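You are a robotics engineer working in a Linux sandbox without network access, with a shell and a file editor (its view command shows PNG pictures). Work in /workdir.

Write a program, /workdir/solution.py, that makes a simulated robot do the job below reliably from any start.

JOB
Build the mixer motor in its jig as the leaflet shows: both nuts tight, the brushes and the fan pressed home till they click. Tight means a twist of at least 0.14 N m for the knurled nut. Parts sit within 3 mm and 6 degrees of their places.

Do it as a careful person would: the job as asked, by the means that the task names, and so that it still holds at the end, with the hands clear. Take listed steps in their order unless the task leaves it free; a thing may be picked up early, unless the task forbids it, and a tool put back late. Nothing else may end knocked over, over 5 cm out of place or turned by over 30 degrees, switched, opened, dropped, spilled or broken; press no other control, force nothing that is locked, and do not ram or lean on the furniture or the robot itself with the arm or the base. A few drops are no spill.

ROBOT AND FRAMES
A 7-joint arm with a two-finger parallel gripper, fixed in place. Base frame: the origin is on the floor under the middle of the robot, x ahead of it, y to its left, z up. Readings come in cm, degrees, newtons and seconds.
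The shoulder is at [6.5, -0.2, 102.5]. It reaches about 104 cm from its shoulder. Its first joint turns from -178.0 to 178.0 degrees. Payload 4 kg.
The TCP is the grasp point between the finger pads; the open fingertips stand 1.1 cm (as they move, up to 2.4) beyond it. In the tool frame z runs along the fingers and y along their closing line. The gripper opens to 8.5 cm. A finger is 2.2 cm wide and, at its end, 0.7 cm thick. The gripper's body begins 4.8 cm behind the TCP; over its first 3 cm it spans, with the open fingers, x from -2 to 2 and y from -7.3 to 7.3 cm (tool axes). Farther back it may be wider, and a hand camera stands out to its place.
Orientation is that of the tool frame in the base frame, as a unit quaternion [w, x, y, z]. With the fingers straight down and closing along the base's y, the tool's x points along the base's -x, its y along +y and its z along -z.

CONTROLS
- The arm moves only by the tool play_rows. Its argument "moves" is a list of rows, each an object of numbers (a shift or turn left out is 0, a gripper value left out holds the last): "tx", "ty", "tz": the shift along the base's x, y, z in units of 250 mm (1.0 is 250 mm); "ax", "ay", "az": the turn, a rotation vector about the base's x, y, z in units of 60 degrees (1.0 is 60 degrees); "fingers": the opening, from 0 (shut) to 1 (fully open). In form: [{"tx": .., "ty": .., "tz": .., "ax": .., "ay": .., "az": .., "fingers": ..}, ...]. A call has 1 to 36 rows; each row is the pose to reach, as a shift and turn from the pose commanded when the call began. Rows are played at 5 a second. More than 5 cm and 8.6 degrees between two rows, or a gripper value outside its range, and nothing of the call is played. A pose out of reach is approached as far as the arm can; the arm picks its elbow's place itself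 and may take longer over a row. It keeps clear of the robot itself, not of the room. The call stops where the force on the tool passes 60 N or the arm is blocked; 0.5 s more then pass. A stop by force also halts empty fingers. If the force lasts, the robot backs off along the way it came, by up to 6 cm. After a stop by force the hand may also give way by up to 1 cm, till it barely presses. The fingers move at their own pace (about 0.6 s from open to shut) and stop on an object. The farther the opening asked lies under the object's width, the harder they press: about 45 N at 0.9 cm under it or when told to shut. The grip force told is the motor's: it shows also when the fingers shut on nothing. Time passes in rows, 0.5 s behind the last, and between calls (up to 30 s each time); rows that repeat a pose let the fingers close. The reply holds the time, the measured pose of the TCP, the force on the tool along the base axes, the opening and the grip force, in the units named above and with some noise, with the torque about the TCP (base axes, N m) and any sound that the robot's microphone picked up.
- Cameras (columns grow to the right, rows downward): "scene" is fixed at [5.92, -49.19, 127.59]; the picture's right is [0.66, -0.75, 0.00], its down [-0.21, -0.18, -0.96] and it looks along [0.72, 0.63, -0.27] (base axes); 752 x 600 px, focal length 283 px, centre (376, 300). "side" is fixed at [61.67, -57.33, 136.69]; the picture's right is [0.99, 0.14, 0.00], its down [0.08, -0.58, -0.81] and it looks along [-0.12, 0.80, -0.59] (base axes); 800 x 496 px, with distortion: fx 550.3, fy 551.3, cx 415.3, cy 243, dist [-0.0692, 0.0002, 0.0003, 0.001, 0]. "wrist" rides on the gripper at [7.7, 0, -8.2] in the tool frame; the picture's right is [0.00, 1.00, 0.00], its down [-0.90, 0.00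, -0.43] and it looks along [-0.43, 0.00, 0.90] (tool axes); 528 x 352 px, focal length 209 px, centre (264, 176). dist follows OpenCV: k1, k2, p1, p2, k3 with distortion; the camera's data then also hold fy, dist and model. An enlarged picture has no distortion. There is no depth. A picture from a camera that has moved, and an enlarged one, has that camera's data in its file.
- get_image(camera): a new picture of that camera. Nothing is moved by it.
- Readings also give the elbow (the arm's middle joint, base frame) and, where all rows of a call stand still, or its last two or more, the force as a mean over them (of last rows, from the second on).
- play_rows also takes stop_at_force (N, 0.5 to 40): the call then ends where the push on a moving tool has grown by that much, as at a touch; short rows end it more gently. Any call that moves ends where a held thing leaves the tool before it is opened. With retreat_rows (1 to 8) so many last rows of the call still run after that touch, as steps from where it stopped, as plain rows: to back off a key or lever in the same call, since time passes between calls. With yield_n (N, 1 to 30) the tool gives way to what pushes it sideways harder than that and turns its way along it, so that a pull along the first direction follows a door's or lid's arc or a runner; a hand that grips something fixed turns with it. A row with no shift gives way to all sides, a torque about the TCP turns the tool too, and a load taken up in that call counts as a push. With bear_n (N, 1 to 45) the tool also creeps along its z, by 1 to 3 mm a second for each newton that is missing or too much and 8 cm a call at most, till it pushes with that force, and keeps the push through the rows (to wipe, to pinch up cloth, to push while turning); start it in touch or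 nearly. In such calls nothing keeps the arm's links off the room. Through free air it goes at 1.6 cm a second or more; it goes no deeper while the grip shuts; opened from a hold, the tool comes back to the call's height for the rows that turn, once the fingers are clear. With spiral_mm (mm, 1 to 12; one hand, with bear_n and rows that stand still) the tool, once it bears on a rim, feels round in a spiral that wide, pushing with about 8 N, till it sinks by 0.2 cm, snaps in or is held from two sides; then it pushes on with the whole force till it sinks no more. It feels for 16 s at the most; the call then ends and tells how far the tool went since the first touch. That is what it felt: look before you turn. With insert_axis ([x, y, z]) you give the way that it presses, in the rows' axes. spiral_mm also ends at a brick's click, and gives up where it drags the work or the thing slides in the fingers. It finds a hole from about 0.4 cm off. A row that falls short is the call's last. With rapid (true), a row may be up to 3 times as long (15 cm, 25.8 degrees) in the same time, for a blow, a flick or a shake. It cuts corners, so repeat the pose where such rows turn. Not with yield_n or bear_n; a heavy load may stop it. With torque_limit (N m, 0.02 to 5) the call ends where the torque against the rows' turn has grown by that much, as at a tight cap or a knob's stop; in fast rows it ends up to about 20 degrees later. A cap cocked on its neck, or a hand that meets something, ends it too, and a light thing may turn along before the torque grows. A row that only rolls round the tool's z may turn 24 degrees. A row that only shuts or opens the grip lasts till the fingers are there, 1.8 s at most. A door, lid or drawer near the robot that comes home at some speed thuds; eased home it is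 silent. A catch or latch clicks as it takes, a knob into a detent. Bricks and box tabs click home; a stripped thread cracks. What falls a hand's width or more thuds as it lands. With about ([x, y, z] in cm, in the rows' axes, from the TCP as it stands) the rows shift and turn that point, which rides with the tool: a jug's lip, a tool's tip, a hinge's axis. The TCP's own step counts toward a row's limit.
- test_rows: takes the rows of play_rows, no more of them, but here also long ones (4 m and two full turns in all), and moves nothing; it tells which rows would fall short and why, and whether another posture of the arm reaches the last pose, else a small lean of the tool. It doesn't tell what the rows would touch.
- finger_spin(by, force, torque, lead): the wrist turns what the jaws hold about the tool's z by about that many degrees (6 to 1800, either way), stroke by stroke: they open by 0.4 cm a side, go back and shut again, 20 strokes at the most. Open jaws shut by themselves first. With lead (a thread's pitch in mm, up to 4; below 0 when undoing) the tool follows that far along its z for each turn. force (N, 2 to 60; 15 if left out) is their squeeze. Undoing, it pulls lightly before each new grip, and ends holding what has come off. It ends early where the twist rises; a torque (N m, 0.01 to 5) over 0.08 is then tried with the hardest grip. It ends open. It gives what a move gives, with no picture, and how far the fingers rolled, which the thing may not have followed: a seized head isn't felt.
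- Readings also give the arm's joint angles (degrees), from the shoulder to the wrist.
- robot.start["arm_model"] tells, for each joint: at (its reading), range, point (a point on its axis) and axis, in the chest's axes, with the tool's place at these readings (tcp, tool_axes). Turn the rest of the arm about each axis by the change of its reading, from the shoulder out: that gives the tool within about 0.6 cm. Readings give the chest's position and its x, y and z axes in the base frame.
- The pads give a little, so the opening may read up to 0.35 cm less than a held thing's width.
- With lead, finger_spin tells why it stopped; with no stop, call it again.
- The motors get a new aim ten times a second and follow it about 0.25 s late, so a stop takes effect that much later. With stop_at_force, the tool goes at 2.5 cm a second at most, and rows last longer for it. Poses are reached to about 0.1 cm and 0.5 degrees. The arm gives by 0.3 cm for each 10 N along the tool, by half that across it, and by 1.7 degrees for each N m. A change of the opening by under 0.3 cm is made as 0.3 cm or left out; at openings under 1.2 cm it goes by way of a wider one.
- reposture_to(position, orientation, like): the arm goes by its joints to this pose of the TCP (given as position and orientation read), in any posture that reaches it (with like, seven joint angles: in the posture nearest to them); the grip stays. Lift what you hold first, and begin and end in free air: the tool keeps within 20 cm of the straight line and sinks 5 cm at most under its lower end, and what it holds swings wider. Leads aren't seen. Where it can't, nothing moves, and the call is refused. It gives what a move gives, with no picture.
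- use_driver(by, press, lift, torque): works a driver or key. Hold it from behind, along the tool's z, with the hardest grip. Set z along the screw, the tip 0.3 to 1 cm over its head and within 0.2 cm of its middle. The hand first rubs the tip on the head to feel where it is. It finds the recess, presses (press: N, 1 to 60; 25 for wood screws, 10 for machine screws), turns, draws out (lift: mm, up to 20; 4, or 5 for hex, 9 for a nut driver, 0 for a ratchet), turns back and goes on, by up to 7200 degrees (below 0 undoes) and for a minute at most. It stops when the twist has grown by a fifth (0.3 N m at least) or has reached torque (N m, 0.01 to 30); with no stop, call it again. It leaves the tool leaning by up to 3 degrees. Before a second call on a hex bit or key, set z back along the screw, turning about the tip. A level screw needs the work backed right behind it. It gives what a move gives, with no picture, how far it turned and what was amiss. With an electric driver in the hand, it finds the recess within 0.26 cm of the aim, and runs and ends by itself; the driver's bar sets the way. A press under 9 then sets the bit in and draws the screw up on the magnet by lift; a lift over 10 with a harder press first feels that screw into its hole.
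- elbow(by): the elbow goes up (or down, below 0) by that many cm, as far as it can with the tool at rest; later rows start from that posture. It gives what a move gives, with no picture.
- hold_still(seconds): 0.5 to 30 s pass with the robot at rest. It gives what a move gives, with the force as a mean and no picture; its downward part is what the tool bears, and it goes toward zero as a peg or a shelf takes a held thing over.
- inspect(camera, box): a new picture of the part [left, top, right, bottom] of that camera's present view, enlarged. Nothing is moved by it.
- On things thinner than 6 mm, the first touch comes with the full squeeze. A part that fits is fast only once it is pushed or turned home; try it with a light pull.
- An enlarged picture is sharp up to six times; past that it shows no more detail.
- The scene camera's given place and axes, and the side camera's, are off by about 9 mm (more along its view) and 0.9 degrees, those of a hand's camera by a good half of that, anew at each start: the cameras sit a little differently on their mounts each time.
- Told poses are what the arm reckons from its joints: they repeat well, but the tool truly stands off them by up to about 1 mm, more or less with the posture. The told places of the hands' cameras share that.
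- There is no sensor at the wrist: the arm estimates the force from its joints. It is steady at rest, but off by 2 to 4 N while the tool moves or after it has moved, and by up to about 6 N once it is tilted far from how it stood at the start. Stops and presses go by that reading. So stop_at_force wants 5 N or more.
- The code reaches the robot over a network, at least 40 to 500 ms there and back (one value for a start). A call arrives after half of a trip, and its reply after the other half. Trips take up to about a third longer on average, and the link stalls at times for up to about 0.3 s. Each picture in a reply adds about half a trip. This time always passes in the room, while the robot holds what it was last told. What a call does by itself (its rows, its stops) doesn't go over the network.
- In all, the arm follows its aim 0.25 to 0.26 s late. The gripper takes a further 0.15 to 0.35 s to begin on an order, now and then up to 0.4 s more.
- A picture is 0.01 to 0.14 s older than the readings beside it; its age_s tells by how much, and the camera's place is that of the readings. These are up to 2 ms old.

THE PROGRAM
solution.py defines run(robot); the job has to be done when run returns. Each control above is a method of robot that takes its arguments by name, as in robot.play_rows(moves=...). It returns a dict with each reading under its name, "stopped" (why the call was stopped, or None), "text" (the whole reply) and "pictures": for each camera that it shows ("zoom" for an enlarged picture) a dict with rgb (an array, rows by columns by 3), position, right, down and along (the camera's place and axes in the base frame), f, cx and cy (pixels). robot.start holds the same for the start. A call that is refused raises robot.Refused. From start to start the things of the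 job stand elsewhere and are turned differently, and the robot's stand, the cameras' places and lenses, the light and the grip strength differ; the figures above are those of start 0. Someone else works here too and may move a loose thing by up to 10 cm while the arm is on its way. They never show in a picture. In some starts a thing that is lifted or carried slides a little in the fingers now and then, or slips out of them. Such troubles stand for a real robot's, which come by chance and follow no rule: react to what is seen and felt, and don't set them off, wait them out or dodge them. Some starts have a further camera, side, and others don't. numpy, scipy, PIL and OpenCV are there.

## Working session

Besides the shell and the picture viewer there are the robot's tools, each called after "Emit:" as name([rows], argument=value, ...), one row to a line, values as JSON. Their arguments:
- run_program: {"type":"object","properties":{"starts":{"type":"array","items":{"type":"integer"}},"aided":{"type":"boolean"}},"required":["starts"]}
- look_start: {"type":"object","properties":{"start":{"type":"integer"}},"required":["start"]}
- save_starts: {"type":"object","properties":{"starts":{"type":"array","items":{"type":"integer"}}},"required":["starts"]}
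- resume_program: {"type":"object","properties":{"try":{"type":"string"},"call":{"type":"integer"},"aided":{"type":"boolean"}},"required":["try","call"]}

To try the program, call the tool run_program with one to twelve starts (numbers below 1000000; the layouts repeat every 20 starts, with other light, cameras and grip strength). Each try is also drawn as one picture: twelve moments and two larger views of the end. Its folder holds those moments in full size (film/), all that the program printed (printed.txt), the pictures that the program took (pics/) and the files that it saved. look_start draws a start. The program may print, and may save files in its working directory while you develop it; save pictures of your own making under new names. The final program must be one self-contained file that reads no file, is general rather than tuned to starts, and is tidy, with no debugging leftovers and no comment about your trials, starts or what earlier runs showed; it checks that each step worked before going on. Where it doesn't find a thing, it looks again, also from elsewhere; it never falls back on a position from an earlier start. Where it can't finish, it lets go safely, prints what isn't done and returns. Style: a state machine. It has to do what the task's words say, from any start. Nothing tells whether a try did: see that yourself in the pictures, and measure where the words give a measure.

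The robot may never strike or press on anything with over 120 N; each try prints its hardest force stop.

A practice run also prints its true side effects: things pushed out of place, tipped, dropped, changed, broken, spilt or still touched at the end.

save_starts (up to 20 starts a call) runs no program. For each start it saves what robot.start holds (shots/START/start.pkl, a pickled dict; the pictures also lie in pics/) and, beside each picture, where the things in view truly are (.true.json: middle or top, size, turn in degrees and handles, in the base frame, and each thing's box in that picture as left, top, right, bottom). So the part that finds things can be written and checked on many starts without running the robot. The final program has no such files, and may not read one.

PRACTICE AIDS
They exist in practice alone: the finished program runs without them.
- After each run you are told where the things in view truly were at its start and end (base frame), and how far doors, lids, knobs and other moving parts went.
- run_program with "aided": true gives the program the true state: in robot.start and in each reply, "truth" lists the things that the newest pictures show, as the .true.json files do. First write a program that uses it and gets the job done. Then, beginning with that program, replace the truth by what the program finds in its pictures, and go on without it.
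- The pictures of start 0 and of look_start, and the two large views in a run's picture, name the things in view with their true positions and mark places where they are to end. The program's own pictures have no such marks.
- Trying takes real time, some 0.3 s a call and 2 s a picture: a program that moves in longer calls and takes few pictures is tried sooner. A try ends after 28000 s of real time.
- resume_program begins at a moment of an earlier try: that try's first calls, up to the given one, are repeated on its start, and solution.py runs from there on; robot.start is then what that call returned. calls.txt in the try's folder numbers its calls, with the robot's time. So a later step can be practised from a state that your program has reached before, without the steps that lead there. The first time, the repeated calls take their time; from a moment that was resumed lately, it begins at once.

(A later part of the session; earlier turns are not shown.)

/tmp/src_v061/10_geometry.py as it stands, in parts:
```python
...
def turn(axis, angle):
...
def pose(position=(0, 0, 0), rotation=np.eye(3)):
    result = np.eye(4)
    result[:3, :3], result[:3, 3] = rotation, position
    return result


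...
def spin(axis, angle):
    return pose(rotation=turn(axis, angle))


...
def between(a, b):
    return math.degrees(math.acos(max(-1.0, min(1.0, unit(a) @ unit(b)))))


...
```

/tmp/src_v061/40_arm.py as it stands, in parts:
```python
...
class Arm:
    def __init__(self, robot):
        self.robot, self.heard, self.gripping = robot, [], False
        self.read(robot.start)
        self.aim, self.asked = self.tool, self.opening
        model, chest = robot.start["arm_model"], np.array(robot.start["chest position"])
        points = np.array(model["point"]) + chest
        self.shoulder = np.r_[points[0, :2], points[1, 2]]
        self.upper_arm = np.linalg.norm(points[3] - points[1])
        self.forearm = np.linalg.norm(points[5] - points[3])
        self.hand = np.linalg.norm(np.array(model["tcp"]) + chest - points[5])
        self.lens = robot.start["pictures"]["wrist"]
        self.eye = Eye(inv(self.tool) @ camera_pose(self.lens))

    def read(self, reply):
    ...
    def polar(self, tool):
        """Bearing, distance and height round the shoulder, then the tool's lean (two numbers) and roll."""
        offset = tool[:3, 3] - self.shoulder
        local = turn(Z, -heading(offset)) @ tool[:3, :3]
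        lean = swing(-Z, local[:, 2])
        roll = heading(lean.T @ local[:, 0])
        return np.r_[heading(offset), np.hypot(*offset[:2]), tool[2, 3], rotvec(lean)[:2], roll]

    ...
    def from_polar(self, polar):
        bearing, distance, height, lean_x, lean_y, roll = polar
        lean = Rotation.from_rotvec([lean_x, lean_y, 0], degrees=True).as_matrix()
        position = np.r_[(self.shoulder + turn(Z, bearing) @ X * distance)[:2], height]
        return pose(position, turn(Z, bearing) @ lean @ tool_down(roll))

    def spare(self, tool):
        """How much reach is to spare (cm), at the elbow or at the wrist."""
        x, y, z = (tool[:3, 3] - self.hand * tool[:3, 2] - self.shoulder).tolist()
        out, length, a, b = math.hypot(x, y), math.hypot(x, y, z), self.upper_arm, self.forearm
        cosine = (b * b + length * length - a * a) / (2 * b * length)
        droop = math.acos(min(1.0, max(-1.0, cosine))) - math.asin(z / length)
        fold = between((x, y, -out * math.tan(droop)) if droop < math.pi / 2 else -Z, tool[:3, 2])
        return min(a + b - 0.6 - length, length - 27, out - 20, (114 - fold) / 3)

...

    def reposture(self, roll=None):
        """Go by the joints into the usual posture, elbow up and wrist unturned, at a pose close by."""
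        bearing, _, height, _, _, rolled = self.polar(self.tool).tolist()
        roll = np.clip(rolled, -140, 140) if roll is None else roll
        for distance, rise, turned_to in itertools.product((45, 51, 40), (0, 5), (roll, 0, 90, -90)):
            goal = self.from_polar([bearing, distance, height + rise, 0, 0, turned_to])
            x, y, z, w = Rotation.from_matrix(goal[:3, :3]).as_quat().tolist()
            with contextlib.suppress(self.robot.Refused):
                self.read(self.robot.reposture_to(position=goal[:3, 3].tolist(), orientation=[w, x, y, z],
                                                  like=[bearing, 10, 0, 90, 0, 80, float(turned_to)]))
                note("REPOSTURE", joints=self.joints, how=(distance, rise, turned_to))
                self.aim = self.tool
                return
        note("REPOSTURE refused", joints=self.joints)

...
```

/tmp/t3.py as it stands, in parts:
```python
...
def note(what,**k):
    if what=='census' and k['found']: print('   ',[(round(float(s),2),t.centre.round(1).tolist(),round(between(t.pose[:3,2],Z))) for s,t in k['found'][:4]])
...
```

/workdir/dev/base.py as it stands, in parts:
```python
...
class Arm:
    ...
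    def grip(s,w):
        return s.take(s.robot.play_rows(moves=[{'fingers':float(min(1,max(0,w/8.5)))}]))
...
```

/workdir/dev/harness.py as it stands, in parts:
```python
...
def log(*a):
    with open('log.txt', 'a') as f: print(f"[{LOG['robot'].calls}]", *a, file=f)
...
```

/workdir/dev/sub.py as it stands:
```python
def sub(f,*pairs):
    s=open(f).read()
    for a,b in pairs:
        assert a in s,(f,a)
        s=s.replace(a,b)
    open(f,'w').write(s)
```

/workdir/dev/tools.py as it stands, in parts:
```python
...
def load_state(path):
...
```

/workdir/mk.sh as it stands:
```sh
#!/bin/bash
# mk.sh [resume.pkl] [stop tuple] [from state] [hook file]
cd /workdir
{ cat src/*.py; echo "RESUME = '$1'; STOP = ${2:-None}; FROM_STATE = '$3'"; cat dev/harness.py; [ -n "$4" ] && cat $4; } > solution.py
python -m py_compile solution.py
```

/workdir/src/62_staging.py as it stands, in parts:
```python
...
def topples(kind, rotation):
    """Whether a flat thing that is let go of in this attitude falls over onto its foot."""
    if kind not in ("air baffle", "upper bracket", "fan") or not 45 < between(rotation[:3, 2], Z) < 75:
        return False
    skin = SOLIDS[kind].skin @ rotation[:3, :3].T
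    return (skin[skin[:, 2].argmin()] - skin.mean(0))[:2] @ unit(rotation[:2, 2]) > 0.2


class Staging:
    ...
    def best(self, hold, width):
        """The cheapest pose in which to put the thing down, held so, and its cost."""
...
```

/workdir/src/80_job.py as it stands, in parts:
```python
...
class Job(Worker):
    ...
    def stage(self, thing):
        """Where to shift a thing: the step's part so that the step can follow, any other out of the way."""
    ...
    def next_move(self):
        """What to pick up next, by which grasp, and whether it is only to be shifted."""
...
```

```bash
cd /workdir && cat > /tmp/t6.py <<'E'
__name__='x'
import time
exec(open('/workdir/dev/tools.py').read())
for kind in ("air baffle","upper bracket","fan"):
    for ax in (X,Y):
        print(kind, ax, [(a, bool(topples(kind, turn(ax,a)))) for a in (50,55,61,69,-61,-69)])
for f in ('s0532_7_plan','s0692_7_plan','s0777_7_plan'):
    job=load_state('061_start338/'+f+'.pkl'); t0=time.time()
    p=job.part
    print(f,p.kind,'tilt',between(p.pose[:3,2],Z),p.shifts,job.arm.polar(p.pose)[:2])
    try: thing,g,st=job.next_move()
    except Trouble as e: print(e); continue
    if not st: print('direct',g.pitch); continue
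    c,placed=job.stage(thing).best(g.hold,g.grip.width)
    print(thing.kind,g.pitch,g.grip.width,g.hold[:3,3],'pick',job.arm.polar(thing.pose@g.hold).round(),'put',job.arm.polar(placed@g.hold).round(),'tilt',round(between(placed[:3,2],Z)),placed[2,:3],'cost',round(c,1),'t',round(time.time()-t0))
E
python /tmp/t6.py; sed -n 1,33p src/55_census.py
```

```text
air baffle [1. 0. 0.] [(50, True), (55, True), (61, True), (69, True), (-61, True), (-69, True)]
air baffle [0. 1. 0.] [(50, True), (55, True), (61, True), (69, True), (-61, True), (-69, True)]
upper bracket [1. 0. 0.] [(50, True), (55, False), (61, False), (69, False), (-61, False), (-69, False)]
upper bracket [0. 1. 0.] [(50, True), (55, True), (61, True), (69, True), (-61, True), (-69, True)]
fan [1. 0. 0.] [(50, True), (55, True), (61, True), (69, True), (-61, True), (-69, True)]
fan [0. 1. 0.] [(50, True), (55, True), (61, True), (69, True), (-61, True), (-69, True)]
s0532_7_plan upper bracket tilt 179.99618797409596 0 [34.916 66.805]
upper bracket -120 2.2 [0.    4.101 1.226] pick [ 32.  64.  74.  42. -43.  44.] put [ 70.  52.  79. -10.  28.  20.] tilt 90 [0. 1. 0.] cost 12.4 t 40
s0692_7_plan upper bracket tilt 179.9964753808244 0 [45.512 71.278]
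upper bracket -120 2.2 [-0.    -4.097  1.228] pick [ 42.  70.  74.  58. -14.  77.] put [ 70.  52.  79. -10.  28.  20.] tilt 90 [-0. -1.  0.] cost 12.3 t 34
s0777_7_plan upper bracket tilt 179.9955682475985 0 [61.074 60.697]
upper bracket -120 2.2 [0.    4.1   1.226] pick [ 64.  59.  74. -53. -29. -61.] put [ 70.  52.  79. -10.  28.  20.] tilt 90 [0. 1. 0.] cost 11.8 t 39


# ---------------------------------------------------------------- finding the things on the bench

# How many there are of a kind, its hues, the attitudes in which it rests, and those in which it may lie
# after a fall; each attitude with the turn about the vertical after which it looks the same (0: any turn).
Kind = namedtuple("Kind", "count hues rests falls", defaults=([],))
UPRIGHT, LYING, INVERTED = np.eye(3), turn(Y, 90), turn(Y, 180)
KINDS = {
    "board": Kind(1, ("wood",), [(UPRIGHT, 360)]),
    "block": Kind(1, ("brown",), [(UPRIGHT, 90)]),
    "armature": Kind(1, ("dark", "copper", "pale", "wood"), [(LYING, 360)]),
    "field coil": Kind(1, ("dark", "copper", "pale"), [(UPRIGHT, 180)],
                       [(turn(X, 90) @ turn(Z, roll), 180) for roll in (0, 33, -33)]),
    "lower bracket": Kind(1, ("pale",), [(UPRIGHT, 180)], [(turn(X, 98.3), 360), (turn(Y, 92.4), 360)]),
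    "upper bracket": Kind(1, ("pale",), [(UPRIGHT, 180)], [(turn(Y, 32.9), 360), (turn(X, 90), 360), (INVERTED, 180)]),
    "air baffle": Kind(1, ("pale",), [(UPRIGHT, 180)], [(INVERTED, 180)]),
    "fan": Kind(1, ("pale",), [(UPRIGHT, 30)], [(INVERTED, 30)]),
    "brush": Kind(2, ("red",), [(UPRIGHT, 360)], [(turn(Y, -90), 90)]),
    "bearing": Kind(2, ("pale", "dark"), [(UPRIGHT, 0)]),
    "nut": Kind(2, ("pale",), [(UPRIGHT, 0)], [(INVERTED, 0), (LYING, 360), (turn(Y, 64), 360)]),
    "sleeve": Kind(2, ("dark",), [(UPRIGHT, 0), (LYING, 180)]),
}
ROUND = ("bearing", "armature", "sleeve", "nut")
PIVOTS = {"brush": (-0.85, 0, 0.7), "armature": (0, 0, 7.3)}      # the middle of what shows best, if not of the whole


def at_rest(solid, rotation, point):
    """The pose in which a solid, turned so, has its middle over the point and its foot at the point's height."""
    lowest = (solid.skin @ rotation[2]).min() - solid.cell / 2
    return pose(np.r_[point[:2] - rotation[:2] @ solid.middle, point[2] - lowest], rotation)
```

```bash
cd /workdir && cat dev/harness.py; ./lg 061 337 590 700 "" 220 | head -70; sed -n 600,680p runs/061_start337/calls.txt | cut -c1-260
```

```text
# ======== development harness
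import pickle, sys, types, time, traceback, os
LOG = {'n': 0, 'file': None, 'robot': None, 'truth': {}}
def fmt(v):
    if isinstance(v, (np.ndarray, list, tuple)) and len(v) and not isinstance(v[0], str): return np.array2string(np.asarray(v, float), precision=2, suppress_small=True).replace('\n', '')
    return f'{v:.2f}' if isinstance(v, float) else str(v)
def log(*a):
    with open('log.txt', 'a') as f: print(f"[{LOG['robot'].calls}]", *a, file=f)
def note(what, thing=None, placed=None, share=None, views=(), show=None, when=True, **kw):
    s = what
    if not when: return
    if what == 'stock': return stock(kw['job'], [t for t in kw['job'].bench.things if t.kind in KINDS and not hasattr(t, 'logged')])
    if thing is not None:
        s += f' {thing.kind} share {share:.2f} at {fmt(carry(placed, thing.solid.middle))} moved {fmt(carry(placed, thing.solid.middle) - thing.centre)} rot {fmt(rotvec(placed @ inv(thing.pose)))}'
        show = (views, [(thing.solid, placed)])
        if what in ('verified', 'located', 'traced') and 'truth' in LOG['robot'].start:
            LOG['robot'].hold_still(seconds=0.5)
            T = [t for t in LOG['truth'].values() if NAMES.get(t['name']) == thing.kind]
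            if T: t = min(T, key=lambda t: math.dist(t['centre'], carry(placed, thing.solid.middle))); s += f" TRUE {t['centre']} tilt {t['tilt']}"
    elif share is not None: kw['share'] = share
    if show:
        ims = []
        for v in show[0]:
            im = np.ascontiguousarray(v.rgb.copy())
            for solid, at in show[1]:
                job = LOG['job']
                others = job.bench.screens(at[:3, 3], thing) if job.bench else []
                others = [(a, b) for a, b in others if not (a.prisms is solid.prisms and apart(b, at) < 1)]
                e = v.visible(solid, at, others)
                for u, w in v.project(carry(at, e[:, :3])): cv2.circle(im, (int(u * 16), int(w * 16)), 12, (0, 255, 0), -1, cv2.LINE_AA, 4)
            ims.append(im)
        name = f"n{LOG['robot'].calls:04d}_{what.replace(' ', '')}.jpg"
        cv2.imwrite(name, np.hstack(ims)[..., ::-1], [cv2.IMWRITE_JPEG_QUALITY, 85])
    if what == 'push' and LOG.get('watch'):
        LOG['truth'].clear(); LOG['robot'].hold_still(seconds=0.5); kw['T'] = str([true(k) for k in LOG['watch']])
    if what in ('census', 'free fit'): return
    log(s, ' '.join(f'{k}={fmt(v)}' for k, v in kw.items()))
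class Counting:
    def __init__(self, robot, calls=0): self._r, self.calls, self.start, self.Refused = robot, calls, robot.start, robot.Refused
    def __getattr__(self, name):
        f = getattr(self._r, name)
        def call(**kw):
            r = f(**kw); self.calls += 1
            if r.get('stopped') and 'stop_at_force' not in kw: log('STOP', name, r['stopped'])
            if 'heard' in r['text']: log('HEARD', heard(r['text']))
            if 'joint angles' in r and (abs(r['joint angles'][4]) > 150 or abs(r['joint angles'][2]) > 95): log('JOINTS', r['joint angles'])
            if r.get('stopped') and 'stop_at_force' in kw and 'changed by as much' not in r['stopped']: log('STOP', r['stopped'])
            olds = list(LOG['truth'])
            for t in r.get('truth', []) or []:
                old = [k for k in olds if k[0] == t['name']]; job = LOG.get('job')
                if len(old) < sum(u['name'] == t['name'] for u in r['truth']) or len(old) < (KINDS[NAMES[t['name']]].count if NAMES.get(t['name']) in KINDS else 1): old = []
                if job and job.bench and old and min(math.dist(k[1], t['centre']) for k in old) > 0.6 and not (job.held and job.held.kind == NAMES.get(t['name'])) and math.dist(t['centre'][:2], job.jig.centre[:2]) > 6:
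                    log('MOVED', t['name'], t['centre'], t['tilt'], 'from', min((k[1] for k in old), key=lambda c: math.dist(c, t['centre'])), 'tcp', r.get('position'))
                for k in [k for k in LOG['truth'] if k[0] == t['name'] and math.dist(k[1], t['centre']) < 1]: del LOG['truth'][k]
                LOG['truth'][t['name'], tuple(t['centre'])] = t
            return r
        return call
def heard(text): return [l for l in text.split('\n') if any(k in l for k in ('sound', 'click', 'thud', 'heard'))]
def stock(job, new):
    T = truth_census(job)
    for a in new: a.logged = True
    def err(a): return min([np.linalg.norm(a.centre - t.centre) for t in T if t.kind == a.kind] or [99])
    log('stock', ' '.join(f'{a.kind[:4]}{err(a):.1f}' for a in new), 'missing', job.missing())
def surveyed(job): job.arm.read(job.arm.robot.hold_still(seconds=0.5))
NAMES = {"lower bracket": "lower bracket", "sealed bearing": "bearing", "mixer armature": "armature", "air baffle": "air baffle", "field coil": "field coil", "upper bracket": "upper bracket", "spacer sleeve": "sleeve", "knurled nut": "nut", "carbon brush": "brush", "cooling fan": "fan", "drilled block": "block", "parts board": "board", "leaflet": "leaflet"}
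def from_truth(t):
    kind = NAMES.get(t['name'])
    if not kind: return None
    R = turn(Z, t['yaw']); c = np.array(t['centre'], float)
    if kind == 'leaflet': return Thing(kind, pose(np.r_[c[:2], 72] - R @ Y * 9.65, R @ turn(X, 62.5)))
    if kind == 'brush': R = turn(Z, t['yaw'] + 90)
    elif t['tilt'] > 5: R = R @ turn(X, t['tilt'])
    return Thing(kind, pose(c - R @ SOLIDS[kind].middle, R))
def truth_census(job): return [x for x in map(from_truth, LOG['truth'].values()) if x]
if 'census' not in globals(): census = truth_census
def load_chart(U, d):
    c = Chart.__new__(Chart); c.views, o = U(open(d + '/chart.pkl', 'rb')).load(); c.open = [p.astype(np.float32) for p in o]; c.ground = [hue_map(v, 'table', 'wood') for v in c.views]
    return c
class P(pickle.Pickler):
    def persistent_id(self, o):
        if isinstance(o, Counting): return 'robot'
        if isinstance(o, Chart):
            if not os.path.exists('chart.pkl'):
                with open('chart.pkl', 'wb') as f: P(f).dump((o.views, [p.astype(np.float16) for p in o.open]))
            return 'chart'
        if isinstance(o, type) and o.__name__ in globals() and globals()[o.__name__] is o and o.__module__ == Thing.__module__: return 'class ' + o.__name__
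        if isinstance(o, Solid) : return 'solid ' + [k for k, v in SOLIDS.items() if v.prisms is o.prisms][0]
class U(pickle.Unpickler):
    def persistent_load(self, i):
        if i == 'chart': return load_chart(U, '/workdir/runs/' + os.path.dirname(RESUME.split()[0]))
        return LOG['robot'] if i == 'robot' else globals()[i[6:]] if i.startswith('class') else SOLIDS[i[6:]]
View.__getstate__ = lambda self: {**self.__dict__, 'blurred': {}, 'fields': {}}
def run(robot):
    LOG['robot'] = r = Counting(robot)
    if RESUME:
        global STOP
        job, state, r.calls = min((U(open('/workdir/runs/' + f, 'rb')).load() for f in RESUME.split()), key=lambda s: math.dist(s[0].arm.tool[:3, 3], robot.start['position']))
        if isinstance(STOP, int): STOP = (len(job.done) + STOP, 'choose')
        state = FROM_STATE or state
        for k, v in dict(reason=None, entering=False, fast=True, mends=0, unsure=False, shares=[0.4], origin=None, first_chart=None).items(): job.__dict__.setdefault(k, v)
        job.arm.__dict__.setdefault('gripping', job.held is not None)
        for t in (job.bench.things if job.bench else []): t.__dict__.setdefault('misses', 0); t.__dict__.setdefault('doubted', False)
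    else: job, state = Job(r), 'survey'
    LOG['job'] = job; t0 = time.time()
    try:
        if 'hook' in globals(): state = hook(job, state)
        while state:
            log('==', state, STEPS[min(len(job.done), 13)].title, f't={time.time() - t0:.0f}')
            with open(f's{r.calls:04d}_{len(job.done)}_{state}.pkl', 'wb') as f: P(f).dump((job, state, r.calls))
            if STOP and (len(job.done), state) == STOP: break
            state = job.advance(state) if hasattr(job, 'advance') else getattr(job, state)()
    except Exception:
        log(traceback.format_exc()[-900:])
    print('done', len(job.done), state, job.reason)
def side(job, point, name, half=3.0, cam='side'):
    p = pickle.load(open(f'/workdir/shots/{START}/start.pkl', 'rb'))['pictures'][cam]
    q = carry(inv(camera_pose(p)), point); u, v = q[:2] / q[2] * p['f'] + (p['cx'], p['cy']); h = max(half * p['f'] / q[2], 40)
    z = LOG['robot'].inspect(camera=cam, box=[int(u - 1.6 * h), int(v - h), int(u + 1.6 * h), int(v + h)])['pictures']['zoom']
    cv2.imwrite(name + '.jpg', z['rgb'][..., ::-1])
def true(kind): return [(t['centre'], t['tilt']) for t in LOG['truth'].values() if NAMES.get(t['name']) == kind]
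START = 0
[590] in hand upper bracket share 0.48 at [46.12 50.45 79.21] moved [-0.07 -0.02 4.01] rot [-0.01 0.01 -0.03] by=0.03 slid=[0. 0. 0.02] turn=[0.17 -0. -0.]
[590] set down back=False at=[27.53 58.45 78.91] polar=[69.79 62.29 78.91 -6.3 -8.09 139.9]
[593] in hand upper bracket share 0.46 at [27.27 58.23 78.18] moved [-18.88 7.74 -1.01] rot [-0.43 0.22 -163.01] by=0.06 slid=[-0.02 0. -0.01] turn=[0.08 0.6 0.]
[597] hand fit shares=[0.44 0.44 0.43]
[597] in hand upper bracket share 0.44 at [27.24 58.26 75.27] moved [-0.02 0.03 -2.9] rot [0.3 -0.01 0.1] by=0.04 slid=[0.01 -0. 0.] turn=[-0.01 -0.35 0.01]
[599] == choose upper bracket t=1185
[607] located upper bracket share 0.35 at [27.27 58.3 75.2] moved [0.02 0.06 -0.09] rot [0.16 -0.45 -0.7] flat=False
[607] grasp kind=upper bracket staging=True pitch=-30 hold=[0. 3.03 3.07] polar=[70.77 61.05 78.23 -39.55 -45.11 -41.24]
[609] pre-grasp upper bracket share 0.40 at [27.23 58.29 75.2] moved [-0.04 -0.01 0.] rot [0.11 0.06 -0.44] 
[611] closed width=2.16 want=2.20 force=[-1.2 0.4 -1.] err=[0.01 0.01 -0.02]
[612] in hand upper bracket share 0.38 at [27.25 58.28 75.2] moved [0.02 -0.01 -0.01] rot [-0.21 -0.09 -0.13] by=0.04 slid=[-0. -0.04 -0.01] turn=[-0.07 -0.09 -0.05]
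[613] == set_down upper bracket t=1230
[614] in hand upper bracket share 0.46 at [27.24 58.29 79.33] moved [0.04 -0.02 4.13] rot [-0.17 0.64 -0.13] by=0.15 slid=[0.11 0. -0.05] turn=[0.13 -0.65 0.24]
[614] set down back=False at=[24.73 59.73 75.05] polar=[72.6 62.6 75.05 -28.4 6.69 77.85]
[617] REPOSTURE refused joints=[33.1 38.4 -81.4 71.2 -141.4 -99.6 87.4]
[618] JOINTS [57.1, 80.3, -95.1, 62.7, -85.0, -117.4, 175.2]
[618] TROUBLE in set_down: the arm fell short 
[618] == recover upper bracket t=1256
[618] == set_down upper bracket t=1256
[619] in hand upper bracket share 0.54 at [24.7 52.81 85.04] moved [-2.49 -5.51 5.66] rot [-81.37 14.45 62.39] by=0.03 slid=[0. 0.01 0.02] turn=[0.04 0.11 -0.01]
[619] set down back=False at=[24.73 59.73 75.07] polar=[72.6 62.59 75.07 -28.52 6.67 77.84]
[620] REPOSTURE refused joints=[33. 40.3 -84.9 71. -139.3 -101.1 85.8]
[621] TROUBLE in set_down: the arm fell short 
[621] == recover upper bracket t=1277
[621] == set_down upper bracket t=1277
[622] in hand upper bracket share 0.54 at [24.82 52.81 85.09] moved [0.13 0.02 0.06] rot [-0.1 0.34 -0.46] by=0.01 slid=[0. 0. -0.] turn=[0.05 -0.01 -0.01]
[622] set down back=False at=[24.73 59.73 75.07] polar=[72.6 62.59 75.07 -28.53 6.62 77.84]
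[623] JOINTS [56.9, 80.6, -95.9, 62.7, -84.6, -117.5, 175.6]
[624] REPOSTURE refused joints=[33.2 40.7 -85.4 71.1 -138.7 -101.6 84.8]
[625] TROUBLE in set_down: the arm fell short 
[625] == recover upper bracket t=1299
[625] == set_down upper bracket t=1299
[626] in hand upper bracket share 0.55 at [24.85 52.88 84.93] moved [0.07 0.05 -0.15] rot [2.33 1.02 0.39] by=0.32 slid=[-0.04 -0. 0.04] turn=[-0.03 2.75 -0.]
[626] SLID kind=upper bracket by=0.32 unsure=False
[626] set down back=False at=[24.68 59.76 75.08] polar=[72.65 62.6 75.08 -31.2 7.25 77.8]
[627] JOINTS [57.0, 80.4, -95.3, 62.4, -85.1, -117.3, 175.3]
[628] REPOSTURE refused joints=[32.8 40.4 -85.6 71.4 -138.7 -101. 85.4]
[629] TROUBLE in set_down: the arm fell short 
[629] == recover upper bracket t=1322
[629] == set_down upper bracket t=1322
[630] in hand upper bracket share 0.54 at [24.86 52.98 84.99] moved [0.02 0.08 0.05] rot [-0.19 -2.18 0.86] by=0.04 slid=[-0.02 -0. -0.02] turn=[-0.03 0.6 -0.01]
[630] set down back=False at=[24.68 59.76 75.05] polar=[72.65 62.61 75.05 -31.78 7.41 77.77]
[631] REPOSTURE refused joints=[33. 40. -84.5 71.4 -139.5 -100.7 85.7]
[632] TROUBLE in set_down: the arm fell short 
[632] == recover upper bracket t=1343
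[632] == set_down upper bracket t=1343
[633] in hand upper bracket share 0.54 at [24.66 52.91 84.84] moved [-0.16 -0.09 -0.18] rot [-0.17 -0.87 0.26] by=0.01 slid=[-0. 0. -0.01] turn=[-0.01 0.1 0.03]
[633] set down back=False at=[24.68 59.76 75.05] polar=[72.65 62.61 75.05 -31.88 7.43 77.8]
[634] REPOSTURE refused joints=[32.9 39. -83.1 71.6 -140.7 -99.6 87.1]
[635] TROUBLE in set_down: the arm fell short 
[635] == recover upper bracket t=1365
[635] == set_down upper bracket t=1365
[636] in hand upper bracket share 0.53 at [24.69 52.88 85.05] moved [0.06 -0.05 0.2] rot [-0.17 0.67 -0.56] by=0.01 slid=[0. 0. -0.] turn=[0.1 -0.01 0.09]
[636] set down back=False at=[24.68 59.76 75.05] polar=[72.65 62.6 75.05 -31.9 7.33 77.91]
[638] REPOSTURE refused joints=[33.7 37.9 -80.1 71. -142.5 -99.3 88.2]
[639] TROUBLE in set_down: the arm fell short 
[639] == recover upper bracket t=1387
[639] == set_down upper bracket t=1387
[640] in hand upper bracket share 0.54 at [24.72 52.84 85.06] moved [0.06 -0.06 -0.01] rot [0.07 -0.22 0.48] by=0.01 slid=[-0. -0.01 0.] turn=[-0.09 0.04 -0.07]
[640] set down back=False at=[24.68 59.76 75.05] polar=[72.65 62.61 75.05 -31.91 7.43 77.82]
[641] REPOSTURE refused joints=[33.5 38.7 -81.7 70.8 -141.5 -99.9 87.4]
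[642] TROUBLE in set_down: the arm fell short 
[642] == recover upper bracket t=1408
[642] == set_down upper bracket t=1408
[643] in hand upper bracket share 0.55 at [24.73 52.91 85.08] moved [0.06 0.06 0.07] rot [-0.02 -0.19 -0.51] by=0.00 slid=[-0. -0. -0.] turn=[-0.04 0.04 0.01]
[643] set down back=False at=[24.68 59.76 75.05] polar=[72.65 62.61 75.05 -31.95 7.48 77.82]
[644] REPOSTURE refused joints=[33.6 37.4 -79.7 71.3 -142.8 -98.7 88.7]
[645] TROUBLE in set_down: the arm fell short 
[645] == recover upper bracket t=1429
[645] == set_down upper bracket t=1429
600 1022.7 s elbow
601 1026.1 s play_rows
602 1027.7 s play_rows
603 1027.8 s inspect
604 1032.8 s play_rows
605 1032.9 s inspect
606 1043.7 s play_rows
607 1043.8 s inspect
608 1061.5 s play_rows
609 1061.6 s inspect
610 1064.7 s play_rows
611 1066.1 s play_rows
612 1066.2 s inspect
613 1068.2 s play_rows
614 1068.3 s inspect
615 1075.0 s play_rows
616 1075.8 s play_rows
617 1081.8 s play_rows
618 1090.0 s play_rows
619 1090.2 s inspect
620 1095.4 s play_rows
621 1103.6 s play_rows
622 1103.7 s inspect
623 1104.8 s play_rows
624 1109.8 s play_rows
625 1117.8 s play_rows
626 1117.9 s inspect
627 1119.0 s play_rows
628 1124.0 s play_rows
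629 1132.1 s play_rows
630 1132.2 s inspect
631 1137.5 s play_rows
632 1145.8 s play_rows
633 1145.9 s inspect
634 1151.4 s play_rows
635 1159.3 s play_rows
636 1159.4 s inspect
637 1160.5 s play_rows
638 1165.5 s play_rows
639 1173.7 s play_rows
640 1173.8 s inspect
641 1179.1 s play_rows
642 1187.1 s play_rows
643 1187.2 s inspect
644 1192.5 s play_rows
645 1200.7 s play_rows
646 1200.8 s inspect
647 1206.2 s play_rows
648 1214.1 s play_rows
649 1214.2 s inspect
650 1219.5 s play_rows
651 1227.9 s play_rows
652 1228.0 s inspect
653 1233.5 s play_rows
654 1242.1 s play_rows
655 1242.2 s inspect
656 1247.7 s play_rows
657 1256.1 s play_rows
658 1256.2 s inspect
659 1261.6 s play_rows
660 1270.3 s play_rows
661 1276.6 s play_rows
662 1277.6 s play_rows
663 1279.7 s play_rows
664 1282.3 s play_rows
```

```bash
cd /workdir && cat > /tmp/t7.py <<'E'
__name__='x'
exec(open('/workdir/dev/tools.py').read())
S=pickle.load(open(sorted(glob.glob('/workdir/shots/*/start.pkl'))[0],'rb'))
m=S['arm_model']; print(m); print(S['chest position'],S['position'],S['joint angles'])
def fk(q):
    tool=pose(m['tcp'],np.transpose(m['tool_axes']))
    for i in reversed(range(7)):
        p=np.array(m['point'][i]); tool=pose(p)@spin(m['axis'][i],q[i]-m['at'][i])@pose(-p)@tool
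    return pose(S['chest position'])@tool
print(fk(S['joint angles']), Rotation.from_quat(np.roll(S['orientation'],-1)).as_matrix())
a=np.array([33.1,38.4,-81.4,71.2,-141.4,-99.6,87.4]); b=np.array([70,10,0,90,0,80,-60.])
for s in np.linspace(0,1,9):
    t=fk(a+(b-a)*s); print(s,t[:3,3],t[:3,2], np.hypot(*(t[:2,3]-(6.5,0))))
E
python /tmp/t7.py; grep -h REPOSTURE runs/0[56]*/log.txt | grep -v "^\[[0-9]\]" | grep -v refused | head -30; grep -l "REPOSTURE refused" runs/*/log.txt
```

```text
{'at': [62.91, 18.25, -0.28, 90.41, 0.07, 71.38, 116.89], 'range': [[-175.0, 175.0], [-126.0, 126.0], [-175.0, 175.0], [2.0, 145.0], [-175.0, 175.0], [-117.0, 117.0], [-175.0, 175.0]], 'point': [[6.0, 0.0, -12.84], [6.48, -0.25, 0.0], [10.05, 5.33, 19.98], [12.48, 11.48, 39.96], [20.81, 29.4, 33.29], [25.32, 38.36, 29.9], [25.29, 38.36, 13.16]], 'axis': [[0.0, 0.0, 1.0], [-0.8903, 0.4554, 0.0], [-0.1426, -0.2788, -0.9497], [-0.8924, 0.4513, 0.0015], [-0.4271, -0.8457, 0.32], [-0.8926, 0.4509, 0.0005], [0.0007, 0.0004, 1.0]], 'slides': [False, False, False, False, False, False, False], 'tcp': [25.28, 38.36, -1.05], 'tool_axes': [[-1.0, -0.0016, 0.0007], [-0.0016, 1.0, -0.0004], [-0.0007, -0.0004, -1.0]]}
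[0.01, 0.01, 102.47] [25.29, 38.34, 101.41] [62.9, 18.2, -0.3, 90.4, 0.1, 71.4, 116.9]
[[ -1.     -0.002  -0.     25.296]
 [ -0.002   1.      0.     38.363]
 [  0.      0.     -1.    101.463]
 [  0.      0.      0.      1.   ]] [[-1.    -0.002  0.   ]
 [-0.002  1.     0.   ]
 [-0.     0.    -1.   ]]
0.0 [ 19.828  42.848 110.454] [ 0.002 -0.002 -1.   ] 44.872888343146855
0.125 [ 27.385  54.996 112.208] [ 0.316  0.353 -0.881] 58.82845604041261
0.25 [ 31.164  64.878 120.005] [ 0.485  0.656 -0.578] 69.40747877509281
0.375 [ 27.848  71.542 128.47 ] [ 0.402  0.875 -0.27 ] 74.65907015825874
0.5 [ 19.322  74.161 131.776] [ 0.132  0.981 -0.145] 75.26168010593992
0.625 [ 11.029  72.01  127.62 ] [-0.147  0.949 -0.278] 72.15264486998451
0.75 [  8.036  64.631 118.578] [-0.269  0.766 -0.584] 64.64943919186
0.875 [ 11.686  52.197 110.199] [-0.188  0.436 -0.88 ] 52.45403135197027
1.0 [ 18.969  36.003 107.494] [-0.  0. -1.] 38.101258813952484
[158] REPOSTURE joints=[53.6 18.4 10.  73.5 -3.  87.9 65.9] how=[45.   0.  63.2]
[252] REPOSTURE joints=[61.2 18.8 16.1 73.2 -5.  88.7  4.8] how=[45.  0.  0.]
[414] REPOSTURE joints=[ 77.2  18.7   9.7  73.1  -3.2  88.5 -43.8] how=[ 45.     0.   -46.82]
[200] REPOSTURE joints=[ 64.9  18.8  15.7  73.2  -4.9  88.6 -55.3] how=[ 45.     0.   -59.95]
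[266] REPOSTURE joints=[ 54.5  19.5  11.2  59.1  -3.7 101.6  90.6] how=[45.    0.   87.49]
[182] REPOSTURE joints=[67.7 18.8 10.8 72.8 -3.5 88.8  3.2] how=[45.  0.  0.]
[145] REPOSTURE joints=[67.4 18.9  8.6 72.6 -2.6 88.9 70.2] how=[45.   0.  67.4]
[199] REPOSTURE joints=[ 68.4  18.8  13.6  73.1  -4.6  88.7 -56.1] how=[ 45.     0.   -60.21]
[174] REPOSTURE joints=[ 68.4  18.8  17.9  73.3  -5.7  88.7 -54.5] how=[ 45.     0.   -59.61]
[264] REPOSTURE joints=[92.6 19.2 -4.3 72.5  1.5 88.6 88.8] how=[45.  0. 90.]
[285] REPOSTURE joints=[ 67.4  18.9  18.6  73.2  -6.1  88.9 -54.6] how=[ 45.     0.   -60.19]
[2072] REPOSTURE joints=[ 37.   18.7  15.1  73.2  -4.7  88.6 -55.3] how=[ 45.     0.   -59.92]
[1840] REPOSTURE joints=[40.6 18.8 14.6 73.4 -4.6 88.5  4.4] how=[45.  0.  0.]
[1052] REPOSTURE joints=[65.4 18.7 11.  73.1 -3.6 88.5 73.5] how=[45.    0.   70.25]
[976] REPOSTURE joints=[93.4 18.8 12.2 73.4 -3.7 88.1 11.6] how=[45.    0.    8.01]
[392] REPOSTURE joints=[50.9 18.6 10.2 73.3 -3.2 88.2 92.9] how=[45.  0. 90.]
[180] REPOSTURE joints=[ 70.7  18.8  15.3  73.3  -4.9  88.6 -55.6] how=[ 45.     0.   -60.26]
[449] REPOSTURE joints=[66.8 18.8  0.5 72.8 -0.3 88.4  0.5] how=[45.  0.  0.]
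[195] REPOSTURE joints=[ 57.9  18.6   3.6  73.1  -1.2  88.1 -67.8] how=[ 45.     0.   -68.96]
runs/061_start337/log.txt
```

```bash
cd /workdir && cat > dev/h_rep.py <<'E'

def hook(job, state):
    arm = job.arm
    old = Arm.reposture
    def rep(self, roll=None):
        old(self, roll)
        if self.twisted:
            bearing, _, height, _, _, rolled = self.polar(self.tool).tolist()
            goal = self.from_polar([bearing, 45, height, 0, 0, 0])
            x, y, z, w = Rotation.from_matrix(goal[:3, :3]).as_quat().tolist()
            try: self.robot.reposture_to(position=goal[:3, 3].tolist(), orientation=[w, x, y, z], like=[bearing, 10, 0, 90, 0, 80, 0])
            except self.robot.Refused as e: log('refusal', e)
            for by in (25, 25):
                self.read(self.robot.elbow(by=by)); log('elbow', self.joints, self.text[:300])
            old(self, roll)
    Arm.reposture = rep
    return state
E
./mk.sh 061_start337/s0613_7_set_down.pkl "(7,'choose')" "" dev/h_rep.py
```

```text
(no output)
```

Emit:
resume_program(try="061_start337", call=613)

```text
start 337: the program ran to its end; ended at 1369 s after 762 calls; force stops 0; side effects: none; picture: runs/062_start337/film.png
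truly, at the start (base frame, cm): lower bracket middle [24.8, 54.8, 80.3], turned 172.0 degrees; sealed bearing middle [50.1, 36.0, 73.7], turned -50.0 degrees; mixer armature middle [32.0, 81.8, 73.8], turned 67.0 degrees; air baffle middle [43.1, 67.3, 72.8], turned -167.0 degrees; field coil middle [8.2, 74.9, 75.6], turned 20.0 degrees; upper bracket middle [48.1, 49.5, 73.7], turned 58.0 degrees; sealed bearing middle [53.9, 31.4, 73.7], turned -50.0 degrees; spacer sleeve middle [38.1, 36.3, 74.1], turned 49.0 degrees; spacer sleeve middle [71.3, 54.9, 74.1], turned 3.0 degrees; knurled nut middle [57.6, 21.7, 73.6], turned -21.0 degrees; carbon brush middle [56.1, 45.3, 72.7], turned -33.0 degrees; knurled nut middle [70.5, 22.4, 72.8], turned -51.0 degrees; carbon brush middle [61.9, 43.4, 72.7], turned -43.0 degrees; cooling fan middle [72.3, 29.1, 72.8], turned 135.0 degrees; parts board middle [51.2, 29.1, 73.0], turned -50.0 degrees
truly, at the end (base frame, cm): lower bracket middle [38.8, 45.8, 81.3], turned 135.0 degrees; sealed bearing middle [38.8, 45.8, 75.1], turned -30.0 degrees; mixer armature middle [38.8, 45.8, 82.7], turned 100.0 degrees; air baffle middle [38.8, 45.7, 77.5], turned 135.0 degrees; field coil middle [38.8, 45.7, 80.9], turned -45.0 degrees; upper bracket middle [24.6, 52.5, 74.0], turned 20.0 degrees; sealed bearing middle [53.9, 31.4, 73.7], turned -50.0 degrees; spacer sleeve middle [36.1, 48.5, 85.5], turned 135.0 degrees; spacer sleeve middle [41.5, 43.0, 85.5], turned 78.0 degrees; knurled nut middle [57.6, 21.7, 73.6], turned -21.0 degrees; carbon brush middle [56.1, 45.3, 72.7], turned -33.0 degrees; knurled nut middle [70.5, 22.4, 72.8], turned -51.0 degrees; carbon brush middle [61.9, 43.4, 72.7], turned -43.0 degrees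; cooling fan middle [72.3, 29.1, 72.8], turned 135.0 degrees; drilled block middle [21.8, 71.3, 73.2], turned -45.0 degrees; parts board middle [51.2, 29.1, 73.0], turned -50.0 degrees
done 7 None the arm fell short
```

```bash
cd /workdir; head -40 runs/062_start337/log.txt | cut -c1-500
```

```text
[613] == set_down upper bracket t=0
[614] in hand upper bracket share 0.45 at [27.26 58.29 79.1 ] moved [ 0.06 -0.02  3.9 ] rot [ 0.03  0.26 -0.09] by=0.14 slid=[-0.09  0.01  0.08] turn=[ 0.15 -0.24  0.22]
[614] set down back=False at=[24.52 59.84 75.07] polar=[ 72.81  62.64  75.07 -28.78   6.87  77.61]
[617] REPOSTURE refused joints=[  33.2   38.7  -81.9   71.2 -141.2  -99.8   87.5]
[617] refusal it found no way there; nothing moved
[618] JOINTS [62.3, 19.8, -15.1, 72.2, -174.9, -88.8, 116.0]
[618] elbow [62.3, 19.8, -15.1, 72.2, -174.9, -88.8, 116.0] clock: 1087.4
position: [19.67, 42.84, 110.46]
orientation: [0.002, 0.994, 0.111, -0.001]
ft_force: [0.0, 0.5, -1.5]
torque: [0.02, 0.22, 0.11]
width: 2.16
grip_force: 34.7
joint angles: [62.3, 19.8, -15.1, 72.2, -174.9, -88.8, 116.0]
elbow: [12.99, 12.21, 142.1]
out of reach, approached as far as t
[619] JOINTS [62.3, 19.9, -15.1, 72.2, -174.9, -88.8, 116.0]
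[619] elbow [62.3, 19.9, -15.1, 72.2, -174.9, -88.8, 116.0] clock: 1088.3
position: [19.68, 42.84, 110.43]
orientation: [0.002, 0.994, 0.111, -0.001]
ft_force: [0.0, 0.5, -1.5]
torque: [0.02, 0.21, 0.11]
width: 2.16
grip_force: 34.6
joint angles: [62.3, 19.9, -15.1, 72.2, -174.9, -88.8, 116.0]
elbow: [13.09, 12.31, 142.09]
out of reach, approached as far as 
[619] REPOSTURE refused joints=[  62.3   19.9  -15.1   72.2 -174.9  -88.8  116. ]
[620] JOINTS [57.5, 80.3, -95.1, 62.1, -85.1, -117.4, 175.3]
[620] TROUBLE in set_down: the arm fell short 
[620] == recover upper bracket t=40
[620] == set_down upper bracket t=40
[621] in hand upper bracket share 0.50 at [24.66 52.63 84.91] moved [-2.57 -5.7   5.77] rot [-81.69  15.02  62.03] by=0.05 slid=[ 0.01 -0.01  0.05] turn=[ 0.04 -0.27  0.13]
[621] set down back=False at=[24.51 59.85 75.12] polar=[ 72.82  62.65  75.12 -28.53   6.78  77.74]
[622] REPOSTURE refused joints=[  33.5   39.8  -84.    71.3 -139.4 -100.8   86.1]
[622] refusal it found no way there; nothing moved
[623] JOINTS [51.5, 22.2, -33.8, 71.8, -167.6, -89.6, 109.6]
[623] elbow [51.5, 22.2, -33.8, 71.8, -167.6, -89.6, 109.6] clock: 1107.0
position: [19.38, 43.0, 110.47]
orientation: [0.001, 0.994, 0.113, 0.003]
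```

```bash
cd /workdir && python - <<'E'
exec(open('dev/sub.py').read())
sub('src/40_arm.py',('''        self.hand = np.linalg.norm(np.array(model["tcp"]) + chest - points[5])
''','''        self.hand = np.linalg.norm(np.array(model["tcp"]) + chest - points[5])
        self.axles = list(zip(points, model["axis"], model["at"]))
        self.modelled = pose(model["tcp"] + chest, np.transpose(model["tool_axes"]))
'''),
('''    def spare(self, tool):
''','''    def from_joints(self, joints):
        tool = self.modelled
        for (point, axis, at), angle in reversed(list(zip(self.axles, joints))):
            tool = pose(point) @ spin(axis, angle - at) @ pose(-point) @ tool
        return tool

    def spare(self, tool):
'''),
('''    def reposture(self, roll=None):
        """Go by the joints into the usual posture, elbow up and wrist unturned, at a pose close by."""
''','''    def go_by_joints(self, goal, like):
        x, y, z, w = Rotation.from_matrix(goal[:3, :3]).as_quat().tolist()
        try:
            self.read(self.robot.reposture_to(position=goal[:3, 3].tolist(), orientation=[w, x, y, z],
                                              like=[float(angle) for angle in like]))
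        except self.robot.Refused:
            return False
        note("REPOSTURE", joints=self.joints, like=like)
        self.aim = self.tool
        return True

    def reposture(self, roll=None):
        """Take the usual posture, elbow up and wrist unturned, at a pose close by: in one go, or else in short hops."""
'''),
('''            x, y, z, w = Rotation.from_matrix(goal[:3, :3]).as_quat().tolist()
            with contextlib.suppress(self.robot.Refused):
                self.read(self.robot.reposture_to(position=goal[:3, 3].tolist(), orientation=[w, x, y, z],
                                                  like=[bearing, 10, 0, 90, 0, 80, float(turned_to)]))
                note("REPOSTURE", joints=self.joints, how=(distance, rise, turned_to))
                self.aim = self.tool
                return
        note("REPOSTURE refused", joints=self.joints)
''','''            if self.go_by_joints(goal, (bearing, 10, 0, 90, 0, 80, turned_to)):
                return
        note("REPOSTURE refused", joints=self.joints)
        start, usual, drawn_in = np.array([self.joints, (bearing, 18, 0, 73, 0, 89, roll), (0, -15, 0, 15, 0, 0, 0)])
        for share in (0.2, 0.4, 0.6, 0.8, 1.0):
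            joints = start + (usual - start) * share + drawn_in * math.sin(math.pi * share)
            self.go_by_joints(self.from_joints(joints), joints)
'''))
E
grep -n contextlib src/*.py; grep -n "^def spin" -A4 src/10_geometry.py;  grep -n "^def turn" -A6 src/10_geometry.py; ls shots | tr '\n' ' '
cat > dev/h_rep.py <<'E'

def hook(job, state):
    S = pickle.load(open('/workdir/shots/337/start.pkl', 'rb')); arm = job.arm
    model, chest = S["arm_model"], np.array(S["chest position"]); points = np.array(model["point"]) + chest
    arm.axles = list(zip(points, model["axis"], model["at"])); arm.modelled = pose(model["tcp"] + chest, np.transpose(model["tool_axes"]))
    return state
E
./mk.sh 061_start337/s0613_7_set_down.pkl "(8,'choose')" "" dev/h_rep.py
```

```text
src/10_geometry.py:1:import contextlib
49:def spin(axis, angle):
50-    return pose(rotation=turn(axis, angle))
51-
52-
53-def twist(six):
26:def turn(axis, angle):
27-    x, y, z = unit(axis).tolist()
28-    c, s = math.cos(math.radians(angle)), math.sin(math.radians(angle))
29-    k = 1 - c
30-    return np.array([(c + x * x * k, x * y * k - z * s, x * z * k + y * s),
31-                     (x * y * k + z * s, c + y * y * k, y * z * k - x * s),
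32-                     (x * z * k - y * s, y * z * k + x * s, c + z * z * k)])
0 1 10 11 12 13 14 15 16 17 18 19 2 3 4 5 6 7 8 9 
```

Emit:
save_starts(starts=[337])

```text
shots/337: start.pkl, pics/000_scene.true.json, pics/000_wrist.true.json, pics/000_side.true.json
```

Emit:
resume_program(try="061_start337", call=613)

```text
start 337: the program ran to its end; ended at 1431 s after 311 calls; force stops 0; side effects: none; picture: runs/064_start337/film.png
truly, at the start (base frame, cm): lower bracket middle [24.8, 54.8, 80.3], turned 172.0 degrees; sealed bearing middle [50.1, 36.0, 73.7], turned -50.0 degrees; mixer armature middle [32.0, 81.8, 73.8], turned 67.0 degrees; air baffle middle [43.1, 67.3, 72.8], turned -167.0 degrees; field coil middle [8.2, 74.9, 75.6], turned 20.0 degrees; upper bracket middle [48.1, 49.5, 73.7], turned 58.0 degrees; sealed bearing middle [53.9, 31.4, 73.7], turned -50.0 degrees; spacer sleeve middle [38.1, 36.3, 74.1], turned 49.0 degrees; spacer sleeve middle [71.3, 54.9, 74.1], turned 3.0 degrees; knurled nut middle [57.6, 21.7, 73.6], turned -21.0 degrees; carbon brush middle [56.1, 45.3, 72.7], turned -33.0 degrees; knurled nut middle [70.5, 22.4, 72.8], turned -51.0 degrees; carbon brush middle [61.9, 43.4, 72.7], turned -43.0 degrees; cooling fan middle [72.3, 29.1, 72.8], turned 135.0 degrees; parts board middle [51.2, 29.1, 73.0], turned -50.0 degrees
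truly, at the end (base frame, cm): lower bracket middle [38.8, 45.8, 81.3], turned 135.0 degrees; mixer armature middle [38.8, 45.8, 82.6], turned 100.0 degrees; air baffle middle [38.8, 45.7, 77.5], turned 135.0 degrees; field coil middle [38.8, 45.7, 80.9], turned -45.0 degrees; upper bracket middle [38.8, 45.8, 86.9], turned -45.0 degrees; sealed bearing middle [53.9, 31.4, 73.7], turned -50.0 degrees; spacer sleeve middle [36.1, 48.5, 85.5], turned 135.0 degrees; spacer sleeve middle [41.6, 43.0, 85.5], turned 78.0 degrees; knurled nut middle [57.6, 21.7, 73.6], turned -21.0 degrees; carbon brush middle [56.1, 45.3, 72.7], turned -33.0 degrees; knurled nut middle [70.5, 22.4, 72.8], turned -51.0 degrees; carbon brush middle [61.9, 43.4, 72.7], turned -43.0 degrees; cooling fan middle [72.3, 29.1, 72.8], turned 135.0 degrees; parts board middle [51.2, 29.1, 73.0], turned -50.0 degrees; drilled block middle [21.6, 71.4, 73.2], turned -47.0 degrees; leaflet middle [57.9, 82.3, 85.3], turned -40.0 degrees
done 8 choose the part slipped out of the fingers
```

```bash
cd /workdir && sed -i '/^import contextlib$/d' src/10_geometry.py; ./lg 064 337 0 2000 "in hand\|pre-grasp\|closed\|anchor" 200 | head -70
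```

```text
[613] == set_down upper bracket t=0
[614] set down back=False at=[24.51 59.85 75.06] polar=[72.82 62.64 75.06 -29.11 6.92 77.61]
[617] REPOSTURE refused joints=[32.2 39.8 -84.3 71.6 -140. -100.3 86.]
[618] REPOSTURE joints=[40.1 26.8 -67.8 80.7 -111.7 -62.7 56.6] like=[40.18 26.62 -67.44 80.7 -112. -62.44 56.8]
[619] REPOSTURE joints=[48.6 16.7 -50. 86.5 -84.1 -24.5 27.4] like=[48.15 16.81 -50.58 86.43 -84. -24.58 27.59]
[621] TROUBLE in set_down: the arm fell short 
[621] == recover upper bracket t=35
[621] == set_down upper bracket t=35
[622] set down back=False at=[24.5 59.86 75.12] polar=[72.83 62.65 75.12 -28.37 6.52 78.13]
[624] REPOSTURE refused joints=[35.5 44. -91.3 71.1 -134.1 -104.6 81.5]
[625] REPOSTURE joints=[43.9 29.4 -71.6 80.3 -108. -65.1 53.2] like=[43.32 29.98 -73.04 80.3 -107.28 -65.88 53.2]
[626] REPOSTURE joints=[52. 18.9 -53.4 86.3 -80.3 -26.8 24.] like=[51.14 19.33 -54.78 86.13 -80.46 -27.16 24.89]
[628] TROUBLE in set_down: the arm fell short 
[628] == recover upper bracket t=64
[628] == set_down upper bracket t=64
[629] set down back=False at=[24.46 59.88 75.18] polar=[72.87 62.66 75.18 -30.04 6.92 78.04]
[631] REPOSTURE refused joints=[36.3 44. -91.6 71.2 -134.3 -104.4 81.9]
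[632] REPOSTURE joints=[44.6 29.1 -71.7 80.7 -108.2 -64.6 53.4] like=[44.18 29.98 -73.28 80.38 -107.44 -65.72 53.57]
[633] REPOSTURE joints=[51.8 19.6 -55.5 86. -81.2 -27.4 26.] like=[52.07 19.33 -54.96 86.19 -80.58 -27.04 25.25]
[635] TROUBLE in set_down: the arm fell short 
[635] == recover upper bracket t=93
[635] == set_down upper bracket t=93
[636] SLID kind=upper bracket by=0.45 unsure=False
[636] set down back=False at=[24.4 59.94 75.17] polar=[72.95 62.7 75.17 -33.84 7.89 77.93]
[638] REPOSTURE refused joints=[36.5 42.7 -89.3 71.4 -136. -103.1 82.9]
[639] REPOSTURE joints=[44.6 28.6 -70.5 80.3 -110. -64.1 55.] like=[44.41 28.94 -71.44 80.54 -108.8 -64.68 54.3]
[640] REPOSTURE joints=[51.2 19.2 -55.7 86.5 -80.4 -27.2 25.3] like=[52.33 18.55 -53.58 86.31 -81.6 -26.26 25.71]
[642] TROUBLE in set_down: the arm fell short 
[642] == recover upper bracket t=121
[642] == set_down upper bracket t=121
[643] SLID kind=upper bracket by=0.31 unsure=False
[643] set down back=False at=[24.35 59.97 75.15] polar=[73. 62.71 75.15 -36.52 8.52 77.9]
[645] REPOSTURE refused joints=[36.5 42.1 -88. 71.2 -136.9 -102.6 83.6]
[646] REPOSTURE joints=[44.8 28. -69.3 80.5 -110.1 -63.8 54.7] like=[44.38 28.46 -70.4 80.38 -109.52 -64.28 54.85]
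[647] REPOSTURE joints=[51.1 18.8 -54.8 86.2 -81.6 -26.7 26.4] like=[52.25 18.19 -52.8 86.19 -82.14 -25.96 26.1]
[649] TROUBLE in set_down: the arm fell short 
[649] == recover upper bracket t=151
[649] == set_down upper bracket t=151
[650] hand fit shares=[0.46 0.36 0.53]
[650] set down back=False at=[24.37 59.97 75.13] polar=[72.98 62.72 75.13 -35.65 8.49 77.63]
[652] STOP play_rows stopped in row 8: the held thing left the tool; the commanded pose is now the measured one
[652] HEARD ['heard: thud']
[652] LOST width=1.24 asked=1.20 at=[20.45 57.41 96.11] text=stopped in row 8: the held thing left the tool; the commanded pose is now the measured one heard=['thud', 'thud']
[652] TROUBLE in set_down: the part slipped out of the fingers 
[652] == slipped upper bracket t=155
[653] == survey upper bracket t=156
[655] REPOSTURE joints=[75.6 18.6 0.1 72.9 -0.2 88.2 90.2] like=[75.86 10. 0. 90. 0. 80. 90.]
[709] == take_stock upper bracket t=197
[709] stock uppe99.0 missing []
[709] == choose upper bracket t=217
[715] located upper bracket share 0.52 at [26.84 58.15 73.92] moved [-0.06 0.04 0.] rot [-0.01 -0. -0.61] flat=False
[715] grasp kind=upper bracket staging=True pitch=-30 hold=[-0.22 0. 2.53] polar=[70.13 61.6 74.69 2.13 -1.96 47.22]
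[722] == set_down upper bracket t=246
[723] set down back=False at=[27.15 58.06 74.64] polar=[70. 61.79 74.64 -0.67 -3.56 -9.97]
[731] == choose upper bracket t=260
[738] located upper bracket share 0.50 at [27.25 58.3 73.92] moved [0.04 -0.01 -0.04] rot [0.01 0.09 0.09] flat=False
[738] grasp kind=upper bracket staging=True pitch=-30 hold=[-0.22 0. 2.53] polar=[70.02 61.81 74.69 -0.52 -2.85 -10.25]
[744] == set_down upper bracket t=278
[745] set down back=False at=[27.16 58.06 74.74] polar=[69.99 61.79 74.74 -0.6 -3.3 -9.78]
[753] == choose upper bracket t=289
[760] located upper bracket share 0.52 at [27.3 58.26 73.92] moved [0.08 -0. -0.07] rot [0.17 0.1 0.23] flat=False
[760] grasp kind=upper bracket staging=False pitch=0 hold=[0. 0. 2.84] polar=[70.02 61.45 74.83 -5.54 -32.42 -9.7]
[769] placing cost=0.08 drop=0 polar=[54.3 56.29 87.95 0.84 -0.04 80.57]
[770] == aim upper bracket t=320
[776] aimed gap=0.25 off=[0.01 -0.02 0.]
[780] inserted short=0.01 force=[0.3 -0.3 7.5] off=[0.04 0.01 0.01]
[787] verified upper bracket share 0.60 at [38.86 45.76 86.81] moved [0.08 0.05 -0.09] rot [-0.07 -0.01 0.22] local=[-0.02 -0.09 12.06] tilt=0.08
[787] == choose upper bearing t=360
```

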